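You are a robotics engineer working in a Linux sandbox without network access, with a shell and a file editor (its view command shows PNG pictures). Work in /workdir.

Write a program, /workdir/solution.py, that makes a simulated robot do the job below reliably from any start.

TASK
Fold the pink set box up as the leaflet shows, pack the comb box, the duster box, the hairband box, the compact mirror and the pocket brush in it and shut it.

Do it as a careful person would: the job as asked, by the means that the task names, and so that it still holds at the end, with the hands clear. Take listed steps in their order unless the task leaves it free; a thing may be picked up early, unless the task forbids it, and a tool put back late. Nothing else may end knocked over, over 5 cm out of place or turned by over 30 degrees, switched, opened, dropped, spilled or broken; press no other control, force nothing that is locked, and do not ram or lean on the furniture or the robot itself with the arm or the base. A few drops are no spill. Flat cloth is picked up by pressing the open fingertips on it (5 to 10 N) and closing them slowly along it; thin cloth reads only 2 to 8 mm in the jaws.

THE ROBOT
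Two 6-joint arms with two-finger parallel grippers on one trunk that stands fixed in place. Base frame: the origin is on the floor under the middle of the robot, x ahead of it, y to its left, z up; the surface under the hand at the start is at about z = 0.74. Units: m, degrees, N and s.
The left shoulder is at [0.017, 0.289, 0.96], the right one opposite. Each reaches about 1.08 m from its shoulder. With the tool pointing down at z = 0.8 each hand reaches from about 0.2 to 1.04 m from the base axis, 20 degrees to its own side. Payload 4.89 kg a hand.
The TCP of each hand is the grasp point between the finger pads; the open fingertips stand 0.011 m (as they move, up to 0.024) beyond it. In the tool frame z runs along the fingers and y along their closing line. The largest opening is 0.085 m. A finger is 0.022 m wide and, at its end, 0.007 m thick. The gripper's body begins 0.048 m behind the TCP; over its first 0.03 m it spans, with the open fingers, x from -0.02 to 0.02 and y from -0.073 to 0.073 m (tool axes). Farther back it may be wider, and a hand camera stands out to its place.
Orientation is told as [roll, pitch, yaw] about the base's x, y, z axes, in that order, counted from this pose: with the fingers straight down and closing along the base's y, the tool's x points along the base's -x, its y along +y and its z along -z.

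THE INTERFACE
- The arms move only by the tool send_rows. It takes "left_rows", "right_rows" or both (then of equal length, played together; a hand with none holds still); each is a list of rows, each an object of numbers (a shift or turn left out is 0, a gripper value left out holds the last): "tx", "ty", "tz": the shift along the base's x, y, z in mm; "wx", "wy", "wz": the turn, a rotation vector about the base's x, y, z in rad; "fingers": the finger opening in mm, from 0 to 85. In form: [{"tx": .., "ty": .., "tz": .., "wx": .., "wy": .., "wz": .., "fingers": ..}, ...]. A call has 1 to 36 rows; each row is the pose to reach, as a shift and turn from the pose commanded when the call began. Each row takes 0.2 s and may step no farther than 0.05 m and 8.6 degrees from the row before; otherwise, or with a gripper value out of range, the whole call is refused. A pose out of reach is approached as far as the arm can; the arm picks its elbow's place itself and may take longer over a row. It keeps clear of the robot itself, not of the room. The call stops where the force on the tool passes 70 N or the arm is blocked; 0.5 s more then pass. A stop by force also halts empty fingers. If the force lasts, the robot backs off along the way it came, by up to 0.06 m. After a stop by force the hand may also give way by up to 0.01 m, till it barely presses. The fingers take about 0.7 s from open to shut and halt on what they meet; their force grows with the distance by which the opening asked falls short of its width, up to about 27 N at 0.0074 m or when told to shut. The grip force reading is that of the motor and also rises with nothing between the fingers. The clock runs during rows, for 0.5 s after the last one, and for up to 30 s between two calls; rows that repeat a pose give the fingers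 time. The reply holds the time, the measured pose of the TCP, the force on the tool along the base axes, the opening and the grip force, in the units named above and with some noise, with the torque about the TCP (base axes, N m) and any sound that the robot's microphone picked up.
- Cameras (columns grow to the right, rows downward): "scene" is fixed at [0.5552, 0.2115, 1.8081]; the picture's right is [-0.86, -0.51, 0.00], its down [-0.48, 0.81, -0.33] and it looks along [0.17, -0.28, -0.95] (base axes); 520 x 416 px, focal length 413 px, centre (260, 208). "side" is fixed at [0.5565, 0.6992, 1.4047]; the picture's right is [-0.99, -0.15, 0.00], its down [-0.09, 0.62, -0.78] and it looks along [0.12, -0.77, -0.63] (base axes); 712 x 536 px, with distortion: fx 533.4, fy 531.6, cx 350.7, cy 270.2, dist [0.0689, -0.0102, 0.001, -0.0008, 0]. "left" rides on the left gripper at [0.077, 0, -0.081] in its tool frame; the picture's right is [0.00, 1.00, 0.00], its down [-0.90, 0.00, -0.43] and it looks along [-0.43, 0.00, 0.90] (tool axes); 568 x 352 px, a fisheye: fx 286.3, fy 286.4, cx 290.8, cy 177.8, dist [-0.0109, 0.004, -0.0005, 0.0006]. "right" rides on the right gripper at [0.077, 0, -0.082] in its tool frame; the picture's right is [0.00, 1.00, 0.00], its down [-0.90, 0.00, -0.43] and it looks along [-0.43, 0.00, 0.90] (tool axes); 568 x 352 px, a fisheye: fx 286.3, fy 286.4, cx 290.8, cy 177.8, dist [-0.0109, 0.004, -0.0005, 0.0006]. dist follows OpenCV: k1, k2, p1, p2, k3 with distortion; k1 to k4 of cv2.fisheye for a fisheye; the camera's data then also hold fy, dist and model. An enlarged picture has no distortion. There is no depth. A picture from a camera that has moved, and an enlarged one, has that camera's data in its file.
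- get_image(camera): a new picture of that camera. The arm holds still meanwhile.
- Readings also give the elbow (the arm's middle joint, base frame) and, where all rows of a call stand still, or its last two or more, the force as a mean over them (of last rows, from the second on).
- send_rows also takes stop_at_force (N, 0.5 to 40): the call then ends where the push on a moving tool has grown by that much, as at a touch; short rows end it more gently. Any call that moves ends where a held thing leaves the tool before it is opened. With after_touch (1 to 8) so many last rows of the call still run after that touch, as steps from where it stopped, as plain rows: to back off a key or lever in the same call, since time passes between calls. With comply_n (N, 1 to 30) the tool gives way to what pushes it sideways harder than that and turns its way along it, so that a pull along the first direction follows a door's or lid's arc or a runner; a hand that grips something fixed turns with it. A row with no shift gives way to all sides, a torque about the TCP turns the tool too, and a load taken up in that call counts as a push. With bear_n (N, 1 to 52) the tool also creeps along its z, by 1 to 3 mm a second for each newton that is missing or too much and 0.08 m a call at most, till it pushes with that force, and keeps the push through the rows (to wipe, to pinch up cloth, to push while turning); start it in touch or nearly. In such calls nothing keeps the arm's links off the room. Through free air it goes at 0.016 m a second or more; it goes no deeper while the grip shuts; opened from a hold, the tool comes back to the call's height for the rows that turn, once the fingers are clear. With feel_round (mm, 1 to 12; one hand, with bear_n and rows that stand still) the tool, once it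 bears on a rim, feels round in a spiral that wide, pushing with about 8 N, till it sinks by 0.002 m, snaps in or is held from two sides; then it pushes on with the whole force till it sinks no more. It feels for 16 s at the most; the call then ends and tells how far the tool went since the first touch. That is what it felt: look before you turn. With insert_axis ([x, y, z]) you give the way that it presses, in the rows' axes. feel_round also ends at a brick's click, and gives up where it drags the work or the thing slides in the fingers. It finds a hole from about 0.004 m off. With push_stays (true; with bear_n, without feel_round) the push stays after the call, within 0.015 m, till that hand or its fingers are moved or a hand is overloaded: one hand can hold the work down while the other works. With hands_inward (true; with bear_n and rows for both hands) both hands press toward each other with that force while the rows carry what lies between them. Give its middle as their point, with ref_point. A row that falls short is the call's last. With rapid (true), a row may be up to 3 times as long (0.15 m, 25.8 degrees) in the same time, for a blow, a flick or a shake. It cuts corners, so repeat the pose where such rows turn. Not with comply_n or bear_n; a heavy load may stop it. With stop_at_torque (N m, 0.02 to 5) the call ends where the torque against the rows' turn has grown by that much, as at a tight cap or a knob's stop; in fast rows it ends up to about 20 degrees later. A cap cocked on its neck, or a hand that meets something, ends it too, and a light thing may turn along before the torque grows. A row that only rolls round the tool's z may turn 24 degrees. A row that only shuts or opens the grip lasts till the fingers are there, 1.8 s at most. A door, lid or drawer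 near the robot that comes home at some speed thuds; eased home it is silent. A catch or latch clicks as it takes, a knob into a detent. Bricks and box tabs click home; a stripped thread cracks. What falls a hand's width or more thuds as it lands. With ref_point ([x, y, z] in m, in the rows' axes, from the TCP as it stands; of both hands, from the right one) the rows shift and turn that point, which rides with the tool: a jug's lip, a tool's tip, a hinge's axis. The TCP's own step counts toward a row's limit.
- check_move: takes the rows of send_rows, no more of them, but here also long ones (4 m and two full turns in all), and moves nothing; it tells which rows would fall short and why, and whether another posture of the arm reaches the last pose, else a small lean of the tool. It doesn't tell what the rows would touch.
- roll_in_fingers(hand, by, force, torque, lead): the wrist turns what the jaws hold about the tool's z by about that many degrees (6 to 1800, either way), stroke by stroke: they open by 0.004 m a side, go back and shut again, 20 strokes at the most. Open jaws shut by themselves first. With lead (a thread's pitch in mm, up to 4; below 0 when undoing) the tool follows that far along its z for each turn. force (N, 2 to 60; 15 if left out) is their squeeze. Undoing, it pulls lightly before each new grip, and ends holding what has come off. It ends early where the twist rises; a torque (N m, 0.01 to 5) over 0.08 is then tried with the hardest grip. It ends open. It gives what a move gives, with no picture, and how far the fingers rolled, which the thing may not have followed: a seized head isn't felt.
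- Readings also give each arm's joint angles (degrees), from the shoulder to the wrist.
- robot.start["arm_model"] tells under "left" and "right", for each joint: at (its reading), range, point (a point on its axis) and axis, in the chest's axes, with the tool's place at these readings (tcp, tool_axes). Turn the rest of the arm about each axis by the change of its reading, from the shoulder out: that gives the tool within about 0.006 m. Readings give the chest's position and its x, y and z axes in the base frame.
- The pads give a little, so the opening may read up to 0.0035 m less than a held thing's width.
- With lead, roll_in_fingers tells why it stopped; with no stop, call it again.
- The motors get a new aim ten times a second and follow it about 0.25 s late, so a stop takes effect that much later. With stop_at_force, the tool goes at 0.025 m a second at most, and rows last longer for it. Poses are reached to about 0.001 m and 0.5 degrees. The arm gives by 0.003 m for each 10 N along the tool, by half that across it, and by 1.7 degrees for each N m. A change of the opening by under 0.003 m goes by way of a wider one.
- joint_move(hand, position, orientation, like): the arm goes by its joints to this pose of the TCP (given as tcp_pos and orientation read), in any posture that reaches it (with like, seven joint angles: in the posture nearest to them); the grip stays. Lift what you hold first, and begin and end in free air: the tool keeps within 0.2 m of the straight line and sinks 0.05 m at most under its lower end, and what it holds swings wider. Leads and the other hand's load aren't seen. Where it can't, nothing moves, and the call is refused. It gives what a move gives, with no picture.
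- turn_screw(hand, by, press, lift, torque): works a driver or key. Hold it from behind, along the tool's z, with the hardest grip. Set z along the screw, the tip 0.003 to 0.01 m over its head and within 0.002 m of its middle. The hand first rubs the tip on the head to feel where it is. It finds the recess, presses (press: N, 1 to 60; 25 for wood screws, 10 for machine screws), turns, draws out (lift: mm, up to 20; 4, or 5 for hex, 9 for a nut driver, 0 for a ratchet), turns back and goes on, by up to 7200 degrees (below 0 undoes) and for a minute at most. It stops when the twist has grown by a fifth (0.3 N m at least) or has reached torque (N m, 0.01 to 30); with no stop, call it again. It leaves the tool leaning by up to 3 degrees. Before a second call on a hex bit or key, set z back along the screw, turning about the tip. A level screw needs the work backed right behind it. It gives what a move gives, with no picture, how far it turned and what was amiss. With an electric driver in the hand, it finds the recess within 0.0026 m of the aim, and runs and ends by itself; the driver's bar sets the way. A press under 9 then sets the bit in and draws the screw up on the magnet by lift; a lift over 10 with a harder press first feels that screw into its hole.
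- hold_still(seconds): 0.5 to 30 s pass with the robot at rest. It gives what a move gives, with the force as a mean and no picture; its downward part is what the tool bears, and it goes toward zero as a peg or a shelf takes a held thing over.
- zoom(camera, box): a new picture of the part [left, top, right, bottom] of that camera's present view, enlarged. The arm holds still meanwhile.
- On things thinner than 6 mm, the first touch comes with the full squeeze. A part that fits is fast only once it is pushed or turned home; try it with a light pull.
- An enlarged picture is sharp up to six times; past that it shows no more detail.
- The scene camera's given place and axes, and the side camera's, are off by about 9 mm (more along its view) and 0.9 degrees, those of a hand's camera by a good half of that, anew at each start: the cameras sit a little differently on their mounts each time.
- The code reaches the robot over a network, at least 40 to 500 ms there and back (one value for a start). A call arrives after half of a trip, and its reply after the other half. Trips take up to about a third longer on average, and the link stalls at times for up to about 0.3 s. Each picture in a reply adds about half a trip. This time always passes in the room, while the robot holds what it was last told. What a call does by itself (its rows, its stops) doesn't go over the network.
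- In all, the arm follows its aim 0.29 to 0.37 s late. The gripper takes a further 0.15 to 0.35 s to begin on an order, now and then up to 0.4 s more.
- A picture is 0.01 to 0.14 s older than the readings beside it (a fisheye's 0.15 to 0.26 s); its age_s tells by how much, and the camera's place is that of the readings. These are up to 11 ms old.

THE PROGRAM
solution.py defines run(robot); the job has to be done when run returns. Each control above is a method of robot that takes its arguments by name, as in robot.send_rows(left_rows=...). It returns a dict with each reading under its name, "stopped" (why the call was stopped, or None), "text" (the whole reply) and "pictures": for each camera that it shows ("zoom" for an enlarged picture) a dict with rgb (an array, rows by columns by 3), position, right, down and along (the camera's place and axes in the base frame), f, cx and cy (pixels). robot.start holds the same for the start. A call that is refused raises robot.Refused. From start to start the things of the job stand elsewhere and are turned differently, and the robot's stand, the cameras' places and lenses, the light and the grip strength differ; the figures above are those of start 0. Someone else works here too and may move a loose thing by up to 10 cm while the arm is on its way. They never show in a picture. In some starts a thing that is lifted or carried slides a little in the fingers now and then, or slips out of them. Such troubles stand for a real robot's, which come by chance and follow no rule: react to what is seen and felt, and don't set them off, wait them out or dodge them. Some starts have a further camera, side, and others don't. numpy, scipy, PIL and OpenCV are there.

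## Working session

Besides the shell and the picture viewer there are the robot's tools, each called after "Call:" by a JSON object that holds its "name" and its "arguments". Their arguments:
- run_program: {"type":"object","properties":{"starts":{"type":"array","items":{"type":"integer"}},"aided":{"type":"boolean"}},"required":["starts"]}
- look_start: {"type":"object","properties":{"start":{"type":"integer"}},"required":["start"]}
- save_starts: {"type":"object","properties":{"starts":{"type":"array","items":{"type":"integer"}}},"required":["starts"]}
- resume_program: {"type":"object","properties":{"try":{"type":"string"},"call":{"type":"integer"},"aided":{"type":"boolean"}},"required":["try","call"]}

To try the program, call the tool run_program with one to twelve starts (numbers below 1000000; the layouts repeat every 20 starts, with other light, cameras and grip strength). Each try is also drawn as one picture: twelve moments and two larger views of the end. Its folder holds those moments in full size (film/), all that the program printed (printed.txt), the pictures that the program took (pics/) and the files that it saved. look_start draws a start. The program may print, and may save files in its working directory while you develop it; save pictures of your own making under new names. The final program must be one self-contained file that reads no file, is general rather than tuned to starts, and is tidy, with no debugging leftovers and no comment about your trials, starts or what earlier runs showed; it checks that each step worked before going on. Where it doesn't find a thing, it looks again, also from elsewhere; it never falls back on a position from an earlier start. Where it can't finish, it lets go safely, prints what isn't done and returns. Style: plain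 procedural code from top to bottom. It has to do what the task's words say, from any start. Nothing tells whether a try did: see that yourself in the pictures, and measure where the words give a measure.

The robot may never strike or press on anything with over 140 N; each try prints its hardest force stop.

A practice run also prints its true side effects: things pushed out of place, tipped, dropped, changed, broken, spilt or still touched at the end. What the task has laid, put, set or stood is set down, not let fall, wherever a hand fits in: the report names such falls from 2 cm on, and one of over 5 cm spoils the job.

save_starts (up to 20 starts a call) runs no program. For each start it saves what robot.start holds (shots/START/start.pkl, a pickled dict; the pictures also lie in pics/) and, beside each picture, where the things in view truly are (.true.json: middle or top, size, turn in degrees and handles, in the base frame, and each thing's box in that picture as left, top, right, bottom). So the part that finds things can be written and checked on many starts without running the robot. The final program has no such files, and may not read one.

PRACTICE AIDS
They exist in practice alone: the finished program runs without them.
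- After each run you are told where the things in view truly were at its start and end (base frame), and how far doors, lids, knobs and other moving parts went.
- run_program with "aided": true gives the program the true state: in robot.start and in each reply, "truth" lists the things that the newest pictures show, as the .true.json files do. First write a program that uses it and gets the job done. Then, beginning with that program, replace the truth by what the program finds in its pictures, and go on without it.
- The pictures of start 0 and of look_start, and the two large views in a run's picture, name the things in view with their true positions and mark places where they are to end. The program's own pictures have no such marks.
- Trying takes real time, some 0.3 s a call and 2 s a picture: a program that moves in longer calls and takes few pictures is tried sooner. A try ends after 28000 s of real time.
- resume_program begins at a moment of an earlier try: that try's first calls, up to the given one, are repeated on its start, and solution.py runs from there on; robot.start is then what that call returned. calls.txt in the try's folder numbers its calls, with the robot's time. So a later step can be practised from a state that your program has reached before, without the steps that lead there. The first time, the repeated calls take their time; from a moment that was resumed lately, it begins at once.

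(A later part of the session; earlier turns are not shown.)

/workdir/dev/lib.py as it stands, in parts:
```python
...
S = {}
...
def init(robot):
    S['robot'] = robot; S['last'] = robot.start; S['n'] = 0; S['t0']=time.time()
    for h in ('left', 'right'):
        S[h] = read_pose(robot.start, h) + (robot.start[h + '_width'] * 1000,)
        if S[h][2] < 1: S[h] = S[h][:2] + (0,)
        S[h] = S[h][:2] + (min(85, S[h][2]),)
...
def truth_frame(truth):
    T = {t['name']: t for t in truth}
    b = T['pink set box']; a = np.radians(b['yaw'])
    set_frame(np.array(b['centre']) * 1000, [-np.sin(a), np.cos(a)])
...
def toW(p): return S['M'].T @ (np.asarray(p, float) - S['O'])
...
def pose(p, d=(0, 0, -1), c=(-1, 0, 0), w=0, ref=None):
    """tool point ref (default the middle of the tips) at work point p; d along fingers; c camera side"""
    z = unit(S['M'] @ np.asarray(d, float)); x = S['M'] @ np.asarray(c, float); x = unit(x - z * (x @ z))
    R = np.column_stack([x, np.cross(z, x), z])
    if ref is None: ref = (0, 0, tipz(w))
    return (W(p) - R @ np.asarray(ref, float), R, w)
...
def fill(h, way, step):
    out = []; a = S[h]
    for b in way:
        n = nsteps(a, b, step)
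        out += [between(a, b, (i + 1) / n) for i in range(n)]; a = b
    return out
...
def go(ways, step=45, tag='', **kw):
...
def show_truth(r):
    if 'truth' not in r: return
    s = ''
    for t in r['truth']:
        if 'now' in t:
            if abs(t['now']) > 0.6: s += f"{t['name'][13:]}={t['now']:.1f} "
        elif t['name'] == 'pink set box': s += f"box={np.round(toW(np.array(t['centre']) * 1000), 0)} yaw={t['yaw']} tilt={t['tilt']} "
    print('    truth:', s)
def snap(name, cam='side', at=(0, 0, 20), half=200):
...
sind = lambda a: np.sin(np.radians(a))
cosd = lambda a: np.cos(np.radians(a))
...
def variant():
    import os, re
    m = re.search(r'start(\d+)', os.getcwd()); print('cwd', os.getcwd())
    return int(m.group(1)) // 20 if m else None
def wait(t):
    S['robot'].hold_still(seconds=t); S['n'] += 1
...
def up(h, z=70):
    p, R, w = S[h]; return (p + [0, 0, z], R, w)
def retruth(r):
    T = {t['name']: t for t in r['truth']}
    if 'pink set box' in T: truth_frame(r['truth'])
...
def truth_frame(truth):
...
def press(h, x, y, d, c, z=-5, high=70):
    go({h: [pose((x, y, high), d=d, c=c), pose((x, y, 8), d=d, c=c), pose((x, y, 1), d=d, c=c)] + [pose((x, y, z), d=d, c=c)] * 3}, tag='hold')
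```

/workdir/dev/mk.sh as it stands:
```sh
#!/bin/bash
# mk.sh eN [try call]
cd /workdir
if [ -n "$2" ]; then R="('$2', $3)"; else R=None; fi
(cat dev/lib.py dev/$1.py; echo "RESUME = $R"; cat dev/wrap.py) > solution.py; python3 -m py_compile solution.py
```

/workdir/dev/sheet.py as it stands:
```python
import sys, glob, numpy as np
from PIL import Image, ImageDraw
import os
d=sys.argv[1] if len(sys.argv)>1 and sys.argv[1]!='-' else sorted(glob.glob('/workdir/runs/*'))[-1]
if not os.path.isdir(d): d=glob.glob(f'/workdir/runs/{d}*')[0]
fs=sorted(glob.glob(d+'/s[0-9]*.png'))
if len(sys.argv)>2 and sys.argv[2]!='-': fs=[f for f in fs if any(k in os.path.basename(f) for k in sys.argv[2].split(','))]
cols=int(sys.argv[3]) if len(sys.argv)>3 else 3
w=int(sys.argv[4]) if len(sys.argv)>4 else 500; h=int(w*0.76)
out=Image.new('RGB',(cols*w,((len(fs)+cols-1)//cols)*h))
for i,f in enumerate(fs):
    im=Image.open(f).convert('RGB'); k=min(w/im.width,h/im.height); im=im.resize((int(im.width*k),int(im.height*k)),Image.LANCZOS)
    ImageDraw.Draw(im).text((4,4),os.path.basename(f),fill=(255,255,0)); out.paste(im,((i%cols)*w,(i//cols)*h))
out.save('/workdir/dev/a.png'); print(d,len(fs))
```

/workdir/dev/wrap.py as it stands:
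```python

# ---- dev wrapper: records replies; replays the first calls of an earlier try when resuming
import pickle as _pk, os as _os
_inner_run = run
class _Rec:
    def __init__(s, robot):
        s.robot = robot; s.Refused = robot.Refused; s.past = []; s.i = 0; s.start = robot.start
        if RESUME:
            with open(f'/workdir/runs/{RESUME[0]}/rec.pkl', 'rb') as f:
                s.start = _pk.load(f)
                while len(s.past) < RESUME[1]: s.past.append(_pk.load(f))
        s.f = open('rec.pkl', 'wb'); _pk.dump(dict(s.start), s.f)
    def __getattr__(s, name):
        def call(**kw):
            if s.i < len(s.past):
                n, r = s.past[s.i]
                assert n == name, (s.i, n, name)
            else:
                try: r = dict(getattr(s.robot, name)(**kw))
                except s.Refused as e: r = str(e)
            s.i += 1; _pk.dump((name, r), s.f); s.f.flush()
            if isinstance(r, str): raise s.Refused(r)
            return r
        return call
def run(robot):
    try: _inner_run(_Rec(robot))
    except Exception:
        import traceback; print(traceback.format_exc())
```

```bash
cd /workdir; cat runs/018_start11/log.txt | cut -c1-260; for s in 31 51 71; do echo == $s; grep -A1 -E "snap|Trace|click" runs/018_start$s/log.txt | grep -v '^--' | paste - - | cut -c1-260; done
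```

```text
cwd /workdir/runs/018_start11
[1] t=2.6 rt=2  l err=[ 0.3 -0.   1.9] 0.1deg w=0.3 r err=[ 2.  -1.8  0.6] 0.4deg w=0.0 Fl=[-0.1 -0.4  0.3] Fr=[-0.8 -0.6  0.1]
[2] t=4.8 rt=5 hold r err=[ 2.9 -1.   8.4] 0.3deg w=0.0 Fl=[-0.3  0.2  0.1] Fr=[-0.4  1.5 17. ]
[3] t=7.3 rt=11  l err=[0.1 0.7 2.9] 0.2deg w=0.3 Fl=[0.2 2.2 4.8] Fr=[ 0.6  0.9 16.6]
[4] t=9.3 rt=17  l err=[ 2.  -0.8  3.1] 0.7deg w=0.3 Fl=[ 9.4 -0.3  1.1] Fr=[-1.7  1.2 18. ]
[5] t=13.1 rt=26 over l err=[-0.  -0.4  1.7] 0.1deg w=0.3 Fl=[ 2.1 -1.3  1.6] Fr=[-3.6  1.2 18.7]
    truth: box=[-2. -0.  1.] yaw=162.0 tilt=0 left front ear=-1.2 left side=138.0 left back ear=-1.2 
[7] t=25.5 rt=49  l err=[-1.7  1.5  1.4] 0.2deg w=0.3 Fl=[ 1.  -0.  -0.5] Fr=[-2.5  1.6 18.3]
[8] snap sideA
    truth: box=[-2. -0.  1.] yaw=162.0 tilt=0 left front ear=-1.3 left side=81.9 left back ear=-1.3 
[9] t=29.7 rt=60  l err=[-1.4  0.1  2.8] 0.2deg w=0.3 Fl=[-3.2 -0.4  6. ] Fr=[-2.3  0.5 18.5]
[10] t=31.7 rt=64  l err=[-3.   0.3  2.8] 0.3deg w=0.3 Fl=[-9.8  0.3 10.5] Fr=[-2.3  0.3 17.9]
[11] t=35.5 rt=74 over l err=[-0.7  0.7  1.8] 0.2deg w=0.3 Fl=[-0.8 -0.8  1.5] Fr=[ 1.7  2.4 17.5]
    truth: box=[4. 1. 1.] yaw=161.0 tilt=0 right side=134.9 left back ear=-1.3 left side=81.9 
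[13] t=48.0 rt=97  l err=[ 1.6  0.9 -1.1] 0.2deg w=0.3 Fl=[ 0.7 -0.5  0.6] Fr=[ 1.6  1.5 17.9]
[14] snap sideB
    truth: box=[4. 1. 1.] yaw=161.0 tilt=0 right side=79.9 left back ear=-1.3 left side=81.9 
[15] t=53.0 rt=109 ear l err=[-1.4  0.3  1.1] 0.1deg w=0.3 Fl=[-0.1 -0.3  0.2] Fr=[ 1.3  1.6 18.1]
    truth: box=[0. 0. 1.] yaw=161.0 tilt=0 right front ear=142.3 right side=78.4 left back ear=-1.3 left side=81.9 
[17] t=60.6 rt=123  l err=[ 0.8 -0.1  0.2] 0.1deg w=0.3 Fl=[ 0.7  0.2 -0.7] Fr=[ 1.7  0.8 17.6]
[18] snap earB
    truth: box=[0. 0. 1.] yaw=161.0 tilt=0 right front ear=83.2 left back ear=-1.3 left side=81.8 right side=77.4 
[19] t=66.2 rt=137 ear l err=[ 1.1 -0.4  0. ] 0.2deg w=0.3 Fl=[-0.2  0.1  0. ] Fr=[ 2.4  1.6 17.7]
    truth: box=[ 0. -0.  1.] yaw=161.0 tilt=0 left front ear=142.9 left side=81.4 left back ear=-1.3 wall top=0.8 right side=77.4 
[21] t=73.8 rt=151  l err=[ 1.1 -0.4  0.4] 0.2deg w=0.3 Fl=[-0.4  0.1  0.1] Fr=[ 1.2  1.9 17. ]
[22] snap earA
    truth: box=[-0. -1.  1.] yaw=161.0 tilt=0 left front ear=83.4 left back ear=-1.3 wall top=0.8 left side=79.3 right side=77.4 
[23] t=78.6 rt=162  l err=[-0.1 -0.5  2.8] 0.3deg w=0.3 Fl=[ 0.3 -0.5  5.3] Fr=[ 0.9  0.7 17.1]
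[24] t=80.4 rt=166  l err=[-0.3 -3.7  3. ] 0.5deg w=0.3 Fl=[-0.5 -8.9  2.9] Fr=[ 1.6  1.4 17.8]
[25] t=82.2 rt=171  l err=[-0.8 -2.4  2.5] 0.4deg w=0.3 Fl=[-0.1 -4.5  3.8] Fr=[ 2.6  0.9 17.7]
[26] snap chain0
    truth: box=[-0.  1.  1.] yaw=161.0 tilt=0 inner wall=34.4 wall top=15.2 left back ear=-1.2 left side=79.3 right front ear=83.1 left front ear=83.4 
[27] t=84.4 rt=178  l err=[ 0.5 -0.2  0.6] 0.2deg w=0.3 Fl=[-1.4 -1.2  0.6] Fr=[ 0.8  1.5 16.6]
[28] snap chain
    truth: box=[-0.  1.  1.] yaw=161.0 tilt=0 inner wall=57.5 wall top=14.8 front wall=9.2 left back ear=-1.2 left front ear=83.4 right front ear=83.1 left side=79.3 
[29] t=86.6 rt=184  l err=[-0.  -1.1  0.6] 0.3deg w=0.3 Fl=[-1.  -1.4  0.3] Fr=[ 0.9  1.7 17.8]
[30] snap chain
    truth: box=[-0.  1.  1.] yaw=161.0 tilt=0 inner wall=82.9 wall top=15.0 front wall=23.4 left front ear=83.4 right front ear=83.1 left back ear=-1.2 left side=79.3 
[31] t=88.9 rt=190  l err=[-0.2 -0.7  0.6] 0.3deg w=0.3 Fl=[0.4 0.2 0.2] Fr=[ 1.2  1.6 17.5]
[32] snap chain
    truth: box=[-0.  1.  1.] yaw=161.0 tilt=0 front wall=5.3 inner wall=42.2 wall top=1.6 left front ear=83.3 right front ear=83.1 left back ear=-1.2 left side=79.3 
[34] t=95.9 rt=204  l err=[-2.1 -0.4 -0.1] 0.3deg w=0.3 Fl=[ 0.4 -0.3  1.1] Fr=[ 1.   2.8 16.9]
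[35] snap chain_rest
    truth: box=[-1. -0.  1.] yaw=161.0 tilt=0 inner wall=42.2 wall top=1.6 left back ear=-1.2 front wall=5.3 left side=79.3 right side=77.4 right front ear=83.1 
[36] t=99.5 rt=212  l err=[-1.4  0.1 -0.6] 0.3deg w=70.8 Fl=[-0.4 -0.9  0.2] Fr=[ 0.8  2.1 18.1]
[37] t=102.2 rt=216  l err=[-1.4 -0.8 -0. ] 0.3deg w=70.8 Fl=[0.5 0.5 0.1] Fr=[ 0.7  0.3 16.8]
[38] snap roll1
    truth: box=[-0. -0.  1.] yaw=161.0 tilt=0 front wall=5.3 inner wall=42.2 wall top=1.6 right front ear=83.1 left front ear=83.3 left back ear=-1.2 left side=79.3 
[39] t=104.2 rt=221  l err=[-0.6  0.5  1.9] 0.2deg w=70.8 Fl=[0.4 0.8 0.1] Fr=[ 0.2  2.1 18.4]
[40] snap roll2
    truth: box=[-0. -0.  1.] yaw=161.0 tilt=0 front wall=5.3 wall top=1.6 inner wall=42.2 right front ear=83.1 left front ear=83.3 left back ear=-1.2 left side=79.3 
[41] t=107.0 rt=227  l err=[-0.9 -0.6  0.6] 0.2deg w=36.5 Fl=[-0.1 -0.1  0.3] Fr=[ 1.   1.2 17.7]
[42] snap roll3
    truth: box=[-0. -0.  1.] yaw=161.0 tilt=0 front wall=5.3 right front ear=83.1 wall top=1.6 left front ear=83.3 inner wall=42.2 left back ear=-1.2 left side=79.3 
[43] t=110.2 rt=234  l err=[-0.2 -0.1  0.3] 0.1deg w=14.2 Fl=[ 0.2 -0.   0. ] Fr=[ 0.8  1.3 17.5]
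[44] snap roll4
    truth: box=[-0. -0.  1.] yaw=161.0 tilt=0 front wall=5.3 wall top=1.6 inner wall=42.2 right front ear=83.1 left front ear=83.3 left back ear=-1.2 left side=79.3 
[45] t=112.8 rt=240  l err=[-0.1  0.1  0.3] 0.2deg w=0.0 Fl=[ 0.1 -0.   0.1] Fr=[ 1.   0.7 17.9]
_force: 33.8
right_joint angles: [28.1, 50.1, 0.0, 78.4, 137.1, 82.5, -42.7]
right_elbow: [0.3449, -0.2618, 1.2352]
left joints allow a turn about the tool's z of: [160.0, -190.0]
chest position: [-0.0002, -0.0001, 0.9602]
chest axes: [[1.0, 0.0, 0.0004], [0.0, 1.0, 0.0001], [-0.0004, -0.0001, 1.0]]
[46] snap roll5
    truth: box=[-0. -0.  1.] yaw=161.0 tilt=0 front wall=5.3 wall top=1.7 inner wall=42.2 left front ear=83.3 right front ear=83.0 left back ear=-1.2 left side=79.3 
[47] t=115.3 rt=246  l err=[-1.  -0.6  0.8] 0.2deg w=29.9 Fl=[-0.3  0.2  0.3] Fr=[ 0.8  0.7 17.6]
[49] snap rolled
    truth: box=[-0. -0.  1.] yaw=161.0 tilt=0 front wall=5.3 inner wall=42.2 right front ear=83.0 left front ear=83.3 wall top=1.7 left back ear=-1.2 left side=79.3 
[50] t=118.8 rt=252  r err=[ 2.7  0.9 -1.5] 0.2deg w=0.0 Fl=[ 0.8  0.4 -0.2] Fr=[-0.7  0.1  0.6]
== 31
[8] snap sideA	    truth: box=[-2. -0.  1.] yaw=162.0 tilt=0 left front ear=-1.0 left side=82.9 left back ear=-1.0 
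[14] snap sideB	    truth: box=[4. 0. 1.] yaw=161.0 tilt=0 right side=81.2 left back ear=-1.0 left side=82.8 
[18] snap earB	    truth: box=[ 0. -0.  1.] yaw=161.0 tilt=0 right front ear=88.6 left back ear=-1.0 wall top=0.7 left side=82.8 right side=77.9 
[22] snap earA	    truth: box=[ 7. 26.  1.] yaw=152.0 tilt=0 left front ear=53.3 wall top=0.8 left side=83.1 right side=77.9 left back ear=-1.0 
[26] snap chain0	    truth: box=[-0. -0.  1.] yaw=152.0 tilt=0 inner wall=37.5 wall top=14.5 left side=83.1 right side=77.9 left back ear=-1.0 left front ear=53.2 
[28] snap chain	    truth: box=[-0. -0.  1.] yaw=152.0 tilt=0 inner wall=56.1 wall top=12.6 front wall=11.9 left front ear=53.2 left side=83.1 right side=77.9 left back ear=-1.0 
[30] snap chain	    truth: box=[-0. -0.  1.] yaw=152.0 tilt=0 inner wall=84.4 wall top=13.0 front wall=25.9 left front ear=56.4 right front ear=88.1 right side=77.9 left side=73.5 
[32] snap chain	    truth: box=[-0. -0.  1.] yaw=152.0 tilt=0 front wall=9.3 inner wall=53.7 right front ear=88.1 left front ear=53.3 left side=83.2 right side=77.9 left back ear=-0.9 
[35] snap chain_rest	    truth: box=[-1. -1.  1.] yaw=152.0 tilt=0 inner wall=53.6 front wall=9.3 left side=83.1 right side=77.9 left back ear=-0.9 left front ear=53.2 
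[38] snap roll1	    truth: box=[-0. -0.  1.] yaw=152.0 tilt=0 front wall=9.3 inner wall=53.6 right front ear=88.1 left front ear=53.2 left side=83.1 right side=77.9 left back ear=-0.9 
[40] snap roll2	    truth: box=[-0. -0.  1.] yaw=152.0 tilt=0 front wall=9.3 inner wall=53.6 right front ear=88.1 left front ear=53.2 left side=83.1 right side=77.9 left back ear=-0.9 
[42] snap roll3	    truth: box=[-0. -0.  1.] yaw=152.0 tilt=0 front wall=9.3 inner wall=53.6 right front ear=88.1 left front ear=53.2 left side=83.1 right side=77.9 left back ear=-0.9 
[44] snap roll4	    truth: box=[-0. -0.  1.] yaw=152.0 tilt=0 front wall=9.3 inner wall=53.6 right front ear=88.0 left front ear=53.2 left side=83.1 right side=77.9 left back ear=-0.9 
[46] snap roll5	    truth: box=[-0. -0.  1.] yaw=152.0 tilt=0 front wall=9.3 inner wall=53.6 right front ear=88.0 left front ear=53.2 left side=83.1 right side=77.9 left back ear=-0.9 
[49] snap rolled	    truth: box=[-0. -0.  1.] yaw=152.0 tilt=0 inner wall=53.6 front wall=9.3 right front ear=88.0 left front ear=53.2 left side=83.1 right side=77.9 left back ear=-0.9 
== 51
[8] snap sideA	    truth: box=[-2. -0.  1.] yaw=162.0 tilt=0 left side=83.4 
[14] snap sideB	    truth: box=[3. 1. 1.] yaw=161.0 tilt=0 right side=83.5 left side=83.3 
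[18] snap earB	    truth: box=[0. 0. 1.] yaw=161.0 tilt=0 right front ear=89.7 left side=83.3 right side=79.1 
[22] snap earA	    truth: box=[-0.  0.  1.] yaw=161.0 tilt=0 left front ear=89.1 wall top=1.0 left side=78.2 right side=79.1 
[26] snap chain0	    truth: box=[-0.  1.  1.] yaw=161.0 tilt=0 inner wall=36.5 wall top=10.4 left side=78.2 right side=79.1 left front ear=89.1 
[28] snap chain	    truth: box=[-0.  1.  1.] yaw=161.0 tilt=0 inner wall=27.2 wall top=9.2 front wall=19.1 left front ear=89.0 right front ear=89.5 left side=78.2 
[30] snap chain	    truth: box=[-1. 25.  1.] yaw=161.0 tilt=0 inner wall=19.6 wall top=4.0 front wall=36.2 left front ear=87.9 right front ear=88.4 left side=78.2 right side=79.0 
[32] snap chain	    truth: box=[-1. 25.  1.] yaw=161.0 tilt=0 wall top=1.4 inner wall=16.2 front wall=55.0 left front ear=87.9 right front ear=88.4 left side=78.2 right side=79.0 
[35] snap chain_rest	    truth: box=[-1. 25.  1.] yaw=161.0 tilt=0 inner wall=16.4 wall top=1.4 left side=78.2 right side=79.0 front wall=28.3 left front ear=87.9 
[38] snap roll1	    truth: box=[ 1. -0.  1.] yaw=161.0 tilt=0 inner wall=65.2 wall top=7.5 front wall=32.9 right front ear=88.4 left front ear=87.8 left side=78.2 right side=79.0 
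[40] snap roll2	    truth: box=[ 1. -0.  1.] yaw=161.0 tilt=0 inner wall=84.8 front wall=28.2 wall top=11.3 right front ear=88.4 left front ear=87.8 left side=78.2 right side=79.0 
[42] snap roll3	    truth: box=[1. 1. 1.] yaw=161.0 tilt=0 inner wall=127.9 front wall=34.7 wall top=8.5 right front ear=100.3 left front ear=100.0 left side=78.2 right side=78.9 
[44] snap roll4	    truth: box=[1. 1. 1.] yaw=161.0 tilt=0 inner wall=156.3 front wall=22.4 wall top=12.4 right front ear=89.7 left front ear=89.1 left side=78.2 right side=78.9 
[46] snap roll5	    truth: box=[1. 1. 1.] yaw=161.0 tilt=0 inner wall=156.3 front wall=22.6 wall top=12.3 right front ear=89.7 left front ear=89.1 left side=78.2 right side=78.9 
[49] snap rolled	    truth: box=[1. 1. 1.] yaw=161.0 tilt=0 inner wall=90.9 front wall=22.9 wall top=1.5 right front ear=89.7 left front ear=89.1 left side=78.2 right side=78.9 
== 71
[8] snap sideA	    truth: box=[-1. -1.  1.] yaw=162.0 tilt=0 left side=80.6 
[14] snap sideB	    truth: box=[-0.  0.  1.] yaw=162.0 tilt=0 left side=80.6 
[18] snap earB	    truth: box=[-0.  0.  1.] yaw=162.0 tilt=0 left side=80.6 
[22] snap earA	    truth: box=[-1.  1.  1.] yaw=163.0 tilt=0 left front ear=78.7 wall top=1.2 left side=79.3 inner wall=0.8 right back ear=0.9 
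[26] snap chain0	    truth: box=[-1. 10.  1.] yaw=163.0 tilt=0 left side=79.3 left front ear=78.3 right back ear=0.7 
[28] snap chain	    truth: box=[-1. 10.  1.] yaw=163.0 tilt=0 left front ear=78.3 left side=79.3 right back ear=0.7 
[30] snap chain	    truth: box=[-1. 10.  1.] yaw=163.0 tilt=0 left front ear=78.3 left side=79.3 right back ear=0.7 
[32] snap chain	    truth: box=[-1. 10.  1.] yaw=163.0 tilt=0 left front ear=78.3 left side=79.3 right back ear=0.7 
[35] snap chain_rest	    truth: box=[-1. 10.  1.] yaw=163.0 tilt=0 left side=79.3 right back ear=0.7 left front ear=78.3 
[38] snap roll1	    truth: box=[-0. -0.  1.] yaw=163.0 tilt=0 left front ear=78.3 left side=79.3 right back ear=0.7 
[40] snap roll2	    truth: box=[-0. -0.  1.] yaw=163.0 tilt=0 left front ear=78.3 left side=79.3 right back ear=0.7 
[42] snap roll3	    truth: box=[-0. -0.  1.] yaw=163.0 tilt=0 left front ear=78.3 left side=79.3 right back ear=0.7 
[44] snap roll4	    truth: box=[-0. -0.  1.] yaw=163.0 tilt=0 left front ear=78.3 left side=79.3 right back ear=0.7 
[46] snap roll5	    truth: box=[-0. -0.  1.] yaw=163.0 tilt=0 left front ear=78.3 left side=79.3 right back ear=0.7 
[49] snap rolled	    truth: box=[-0. -0.  1.] yaw=163.0 tilt=0 left front ear=78.3 left side=79.3 right back ear=0.7 
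```

```bash
cd /workdir; echo 31; sed -n '/^\[18\]/,/^\[23\]/p' runs/018_start31/log.txt | cut -c1-230; echo 51; sed -n '/^\[23\]/,/^\[34\]/p' runs/018_start51/log.txt | cut -c1-230; echo 71; sed -n '/^\[7\]/,/^\[26\]/p' runs/018_start71/log.txt | cut -c1-260; python3 dev/sheet.py 018_start51 earA,chain,roll1,roll3 4 400
```

```text
31
[18] snap earB
    truth: box=[ 0. -0.  1.] yaw=161.0 tilt=0 right front ear=88.6 left back ear=-1.0 wall top=0.7 left side=82.8 right side=77.9 
[19] t=86.5 rt=166 ear l err=[ 1.2 -5.5  2.7] 0.3deg w=0.0 Fl=[  3.1 -15.5   1.3] Fr=[ 0.6  9.2 17.3]
    truth: box=[ 7. 26.  2.] yaw=152.0 tilt=1 left front ear=93.0 back wall=0.7 wall top=0.9 left side=92.6 left back ear=-1.0 right side=77.9 
[21] t=94.1 rt=182  l err=[ 0.2 -0.9  1.3] 0.2deg w=0.0 Fl=[ 0.  -0.5  0.6] Fr=[ 0.3  7.2 15.6]
[22] snap earA
    truth: box=[ 7. 26.  1.] yaw=152.0 tilt=0 left front ear=53.3 wall top=0.8 left side=83.1 right side=77.9 left back ear=-1.0 
[23] t=99.1 rt=193  l err=[-0.  -1.5  2.8] 0.3deg w=0.0 Fl=[ 0.  -2.3  5.2] Fr=[ 1.1  5.6 16.2]
51
[23] t=61.0 rt=124  l err=[ 1.  -0.4  2.9] 0.3deg w=0.0 Fl=[ 2.  -0.6  6.4] Fr=[ 1.9  1.9 17.4]
[24] t=62.8 rt=128  l err=[ 0.7 -3.5  3. ] 0.4deg w=0.0 Fl=[ 0.5 -8.2  4.8] Fr=[ 1.6  1.4 17.7]
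[25] t=64.5 rt=132  l err=[ 0.4 -5.4  5.8] 0.8deg w=0.0 Fl=[ -2.6 -13.3  11.9] Fr=[ 0.9  3.4 18.4]
[26] snap chain0
    truth: box=[-0.  1.  1.] yaw=161.0 tilt=0 inner wall=36.5 wall top=10.4 left side=78.2 right side=79.1 left front ear=89.1 
[27] t=66.6 rt=139  l err=[ 1.1 -4.9  2.5] 0.4deg w=0.0 Fl=[ -2.1 -12.3   3.4] Fr=[ 0.8  4.4 18.6]
[28] snap chain
    truth: box=[-0.  1.  1.] yaw=161.0 tilt=0 inner wall=27.2 wall top=9.2 front wall=19.1 left front ear=89.0 right front ear=89.5 left side=78.2 
[29] t=68.6 rt=146  l err=[0.  0.7 0.6] 0.1deg w=0.0 Fl=[ 0.2 -0.9 -1.2] Fr=[-1.5 -0.7 18.3]
[30] snap chain
    truth: box=[-1. 25.  1.] yaw=161.0 tilt=0 inner wall=19.6 wall top=4.0 front wall=36.2 left front ear=87.9 right front ear=88.4 left side=78.2 right side=79.0 
[31] t=70.2 rt=151  l err=[0.3 0.4 0.2] 0.2deg w=0.0 Fl=[-0.4 -1.8 -0.2] Fr=[-2.2 -0.7 17.9]
[32] snap chain
    truth: box=[-1. 25.  1.] yaw=161.0 tilt=0 wall top=1.4 inner wall=16.2 front wall=55.0 left front ear=87.9 right front ear=88.4 left side=78.2 right side=79.0 
[34] t=77.3 rt=169  l err=[-0.9  0.  -0.1] 0.1deg w=0.0 Fl=[-0.2  0.2 -0.9] Fr=[-1.2 -1.5 18.9]
71
[7] t=45.8 rt=79  l err=[ 1.5  0.7 -0.3] 0.1deg w=0.2 Fl=[-0.9 -0.  -0.2] Fr=[-4.  -0.  16.4]
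[8] snap sideA
    truth: box=[-1. -1.  1.] yaw=162.0 tilt=0 left side=80.6 
[9] t=50.0 rt=88  l err=[-0.8  2.8  2.7] 0.3deg w=0.2 Fl=[-3.5  2.   8.7] Fr=[-3.9  2.4 15.8]
[10] t=51.3 rt=91  l err=[-7.4  0.8  3. ] 0.3deg w=0.2 Fl=[ 0.2 -1.4  1. ] Fr=[-0.3  0.4  3.3] stops so far: 1, the hardest at 70 N stopped in row 3 (left hand): the force on the tool passed its limit a
[11] t=55.1 rt=97 over l err=[-0.   0.1 -0.1] 0.3deg w=0.2 Fl=[ 0.2  0.3 -0.1] Fr=[-0.  -0.2  3.2] stops so far: 1, the hardest at 70 N
    truth: box=[-0.  0.  1.] yaw=162.0 tilt=0 left side=80.6 
[13] t=87.5 rt=149  l err=[-0.7 -1.   1.2] 0.2deg w=0.2 Fl=[0.6 0.2 1.3] Fr=[ 0.1 -0.8  2.9] stops so far: 1, the hardest at 70 N
[14] snap sideB
    truth: box=[-0.  0.  1.] yaw=162.0 tilt=0 left side=80.6 
[15] t=92.5 rt=161 ear l err=[-1.  -0.1 -0.3] 0.2deg w=0.2 Fl=[-0.1  0.2  0. ] Fr=[ 0.2 -0.3  3. ] stops so far: 1, the hardest at 70 N
    truth: box=[-0.  0.  1.] yaw=162.0 tilt=0 left side=80.6 
[17] t=105.1 rt=184  l err=[ 0.2 -0.6 -1.9] 0.1deg w=0.2 Fl=[ 0.4 -0.5 -0.3] Fr=[ 0.6 -0.2  2.3] stops so far: 1, the hardest at 70 N
[18] snap earB
    truth: box=[-0.  0.  1.] yaw=162.0 tilt=0 left side=80.6 
[19] t=110.7 rt=197 ear l err=[-0.2 -0.5 -0.6] 0.2deg w=0.2 Fl=[ 0.2 -0.3  0.3] Fr=[-0.9  0.3  3.5] stops so far: 1, the hardest at 70 N
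    truth: box=[-1.  1.  1.] yaw=163.0 tilt=0 left front ear=133.2 left side=82.4 wall top=1.2 inner wall=0.8 right back ear=0.9 
[21] t=123.3 rt=218  l err=[ 0.   0.4 -1.6] 0.2deg w=0.2 Fl=[0.1 0.4 0.2] Fr=[0.3 0.4 2.4] stops so far: 1, the hardest at 70 N
[22] snap earA
    truth: box=[-1.  1.  1.] yaw=163.0 tilt=0 left front ear=78.7 wall top=1.2 left side=79.3 inner wall=0.8 right back ear=0.9 
[23] t=128.2 rt=229  l err=[-0.7 -1.1  2.9] 0.4deg w=0.2 Fl=[-2.9 -2.3  9. ] Fr=[0.1 0.4 2.8] stops so far: 1, the hardest at 70 N
[24] t=130.2 rt=234  l err=[ 0.2 -3.2  3. ] 0.7deg w=0.2 Fl=[-0.9 -7.8  5.9] Fr=[-0.4  1.1  3.1] stops so far: 1, the hardest at 70 N
[25] t=132.1 rt=239  l err=[-0.   0.3 -0.5] 0.3deg w=0.2 Fl=[-0.2 -0.6 -0.5] Fr=[-0.9 -0.2  3.4] stops so far: 1, the hardest at 70 N
[26] snap chain0
/workdir/runs/018_start51 8
```

View /workdir/dev/a.png

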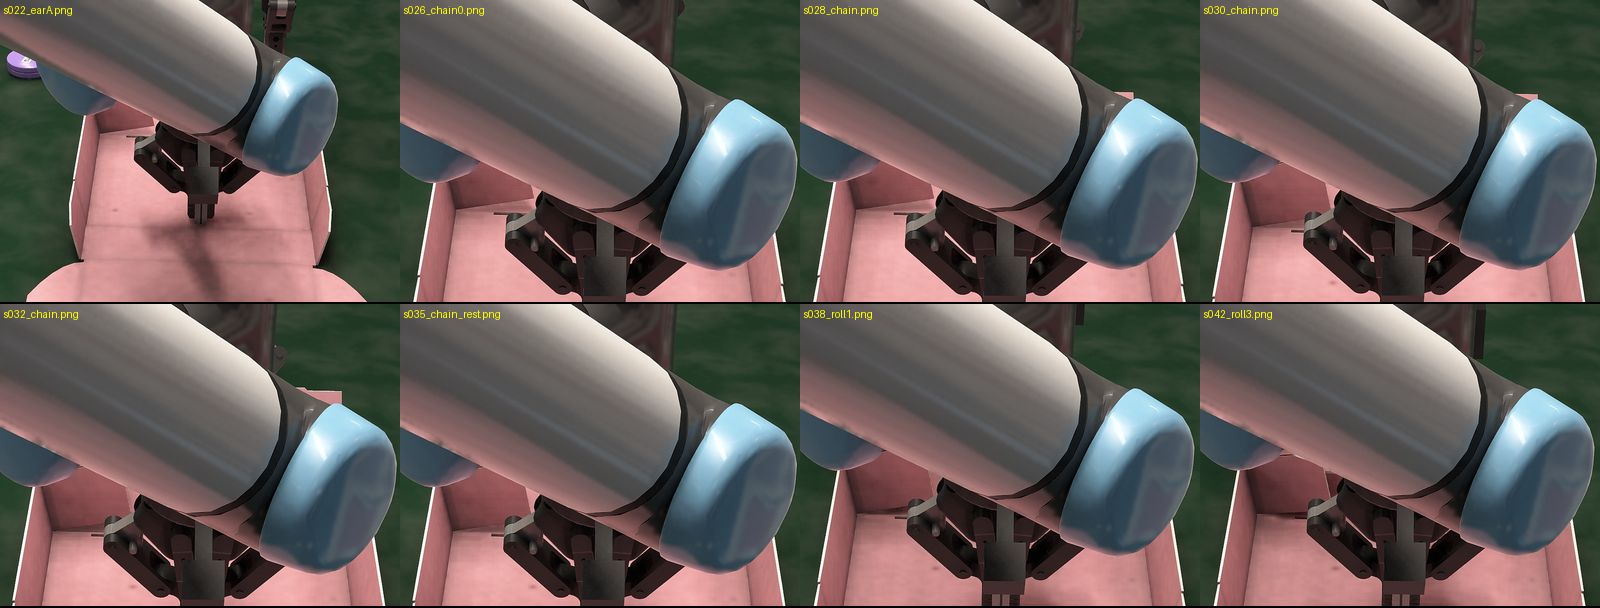

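```bash
cd /workdir; cat > dev/f.py <<'EOF'
UP = np.array([0, 0, 1.0])
dB, cB = (0, -0.2, -1), (0, 1, 0); dF, cF = (0, 0.2, -1), (0, -1, 0); cN = (-1, 0, 0)
def npose(hinge, n, th, r, dz=0, lean=0, c=None, w=0):
    """lean > 0: top away from the box"""
    n = np.array(n, float)
    d = -UP * cosd(lean) - n * sind(lean); back = n * cosd(lean) - UP * sind(lean)
    return pose(np.array(hinge, float) + n * r * cosd(th) + UP * (r * sind(th) + dz) + back * 11, d=d, c=c, w=w)
def g(*a, **k):
    r = go(*a, **k); show_truth(r); return r
def rise(h, z=75): return up(h, max(0, z - toW(S[h][0])[2] + 24))
def catch(h, hinge, n, L, c, pre=4):
    E = lambda th, r, dz=0: npose(hinge, n, th, r, dz, 0, c)
    go({h: [rise(h), E(0, L + 6, 75), E(0, L + 6, 40), E(0, L + 6, 8)] + [E(0, L + 6, 1)] * 2 + [E(0, L + 5, -2)]})
    go({h: fill(h, [E(0, L - pre, -2.5)], 2) + [E(0, L - pre, -2.5)] * 2})
    return [E(t * 53 / L, L - pre - 0.4 * (i + 1), -1) for i, t in enumerate([8, 16, 24, 32])]
def overfold(h, hinge, n, L, c, top, hold):
    E = lambda th, r, dz=0: npose(hinge, n, th, r, dz, 0, c)
    way = catch(h, hinge, n, L, c)
    way += [E(46, L - 6, -1), E(58, L - 6, -1), E(72, L - 8)] + [E(t, L - 10) for t in (86, 100, 115, top - 14, top - 4, top)]
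    g({h: way + [way[-1]] * 2}, tag='over'); wait(hold)
    go({h: [E(110, L - 4), E(80, L), E(60, L + 10), E(60, L + 10, 25)]})
def ear(h, sx, sy, c, top, hold, lean=15):
    def E(a, r=38, z=12, off=0):
        d = np.array([-sx * sind(a), sy * cosd(a), 0]); n = np.array([sx * cosd(a), sy * sind(a), 0])
        return pose(np.array([sx * 106, sy * 82.3, z]) + r * d + n * (11 * abs(n[0]) + 11.5 * abs(n[1]) + 1 + off), d=-UP * cosd(lean) - n * sind(lean), c=c)
    way = [rise(h), E(0, 40, 75, 20), E(0, 40, 12, 20)] + [E(a, z=10 + a / 25) for a in np.linspace(0, top, 11)]
    g({h: way + [way[-1]] * 2}, tag='ear'); wait(hold)
    go({h: [E(120), E(90), E(60, 45), E(60, 45, 75)]})
def front_up(F, v):
    hinge, n = (0, -139, 0), (0, -1, 0)
    E = lambda th, r, dz=0: npose(hinge, n, th, r, dz, 0, cF)
    A = lambda psi, rho: npose((0, -84.6, 0), n, psi, rho, 0, 0, cF)
    way = catch(F, hinge, n, 53, cF) + [E(44, 47.5, -1), E(56, 47.5, -1), E(68, 47.5, -1)]
    g({F: way + [E(68, 47.5, -8), E(68, 47.5, -14)]}, tag='inner')
    g({F: [A(p, 76) for p in (30, 40, 50, 60)]}, tag='arc')
    g({F: [A(p, 75) for p in (70, 80, 90, 100, 110, 116)]}, tag='arc')
    T = lambda psi: npose((0, -82, 55), n, 180 + psi, 33, 0, 0, cF)
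    g({F: [T(p) for p in (-10, 5, [20, 30, 20, 10][v])] + [T([20, 30, 20, 10][v])] * 2}, tag='top'); wait(3)
    go({F: [T(-10), A(116, 78), A(100, 82), A(80, 85), A(60, 95), A(55, 120)]})
def roll(F, v):
    J = lambda yi, z, w: pose((0, yi - w / 2, z), c=cN, w=w)
    A = lambda psi, rho, k: J(-84.6 - rho * cosd(psi) - 6.5 - 6.5 * k, rho * sind(psi) - 6 * k, 40)
    go({F: [J(-160, 90, 40), J(-150, 60, 40)]})
    g({F: [A(62, 73, 1), A(72, 73, 1), A(82, 73, 1), A(92, 73, 0.7), A(102, 73, 0.3), A(112, 73, 0)]}, tag='roll arc'); snap('roll1', F)
    g({F: [J(-57, 60, 40), J(-56, 52, 40), J(-56, 44, 40), J(-57, 38, 40)]}, tag='roll down'); snap('roll2', F)
    g({F: [J(-60, 36, 30)] * 3 + [J(-65, 28, 22)] * 3}, tag='roll in'); snap('roll3', F)
    g({F: [J(-70, 20, 17)] * 2 + [J(-74, 15, 12)] * 3}); snap('roll4', F)
    r = g({F: [J(-82.4, 14, 0)] * 6}); snap('roll5', F)
    go({F: [J(-70, 14, 25)] * 4 + [J(-70, 80, 25)]})
def lid_up(B, v):
    hinge, n = (0, 136.7, 0), (0, 1, 0)
    E = lambda th, r, lean: npose(hinge, n, th, r, -1, lean, cB)
    A = lambda psi, rho, lean: npose((0, 84.6, 0), n, psi, rho, 0, lean, cB)
    way = catch(B, hinge, n, 162.8, cB)
    k = [1, 1, 0, 0.6][v]
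    g({B: way + [E(15, 156.5, 8 * k), E(20, 156, 16 * k), E(25, 156, 24 * k)]}, tag='lid')
    g({B: [A(p, 204 - (p - 20) * 0.2, 30 * k) for p in (24, 30, 36, 42, 48)]}, tag='lid arc')
    g({B: [A(p, r, 30 * k) for p, r in ((54, 192), (60, 186), (66, 182), (72, 180))]}, tag='lid arc')
    g({B: [A(p, 180, 20 * k) for p in (80, 88, 96, 104, 110, 110, 110)]}, tag='lid top'); snap('lidtop'); wait(2)
    go({B: [A(p, 180, 20 * k) for p in (100, 85, 70)] + [A(65, 240, 20 * k)]})
EOF
cat > dev/e16.py <<'EOF'
def run(robot):
    init(robot); truth_frame(robot.start['truth']); v = variant() % 4
    F, B = S['F'], S['B']
    go({F: [pose((120, -60, 75), c=cN)], B: [pose((0, 70, 75), d=dB, c=cB)]})
    press(B, 0, 70, dB, cB)
    overfold(F, (106, -60, 0), (1, 0, 0), 52.3, cN, 143, 3)
    retruth(snap('sideA'))
    overfold(F, (-106, -60, 0), (-1, 0, 0), 52.3, cN, 143, 3)
    retruth(snap('sideB'))
    ear(F, -1, -1, cN, 155, 2); ear(F, 1, -1, cN, 155, 2); retruth(snap('ears'))
    front_up(F, v); retruth(snap('frontup', 'scene'))
    roll(F, v); retruth(snap('rolled', F))
    d3 = (0, 0.3, -1)
    go({B: [up(B), pose((-100, 150, 100), c=cN)], F: [pose((0, -35, 90), d=d3, c=cF)]})
    press(F, 0, -35, d3, cF)
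    ear(B, -1, 1, cN, 160, 2); ear(B, 1, 1, cN, 160, 2); retruth(snap('backears'))
    go({B: [rise(B), pose((150, 260, 90), c=cN)], F: [rise(F, 90)]})
    press(F, 0, 150, dF, cF, high=90)
    wg = [150, 158, 165, 170][v]
    overfold(B, (102.5, 260, 0), (1, 0, 0), 45.5, cN, wg, 3); retruth(snap('wingA'))
    overfold(B, (-102.5, 260, 0), (-1, 0, 0), 45.5, cN, wg, 3); retruth(snap('wingB'))
    overfold(B, (0, 298.6, 0), (0, 1, 0), 45.4, cB, wg, 3); retruth(snap('flap'))
    go({F: [rise(F, 90)]})
    press(F, 0, -35, d3, cF, high=90)
    lid_up(B, v)
    go({F: [rise(F, 120)]})
    snap('end'); snap('end', 'scene')
EOF
sed -i 's#cat dev/lib.py dev/\$1.py#cat dev/lib.py dev/f.py dev/$1.py#' dev/mk.sh; dev/mk.sh e16
```

```text
(no output)
```

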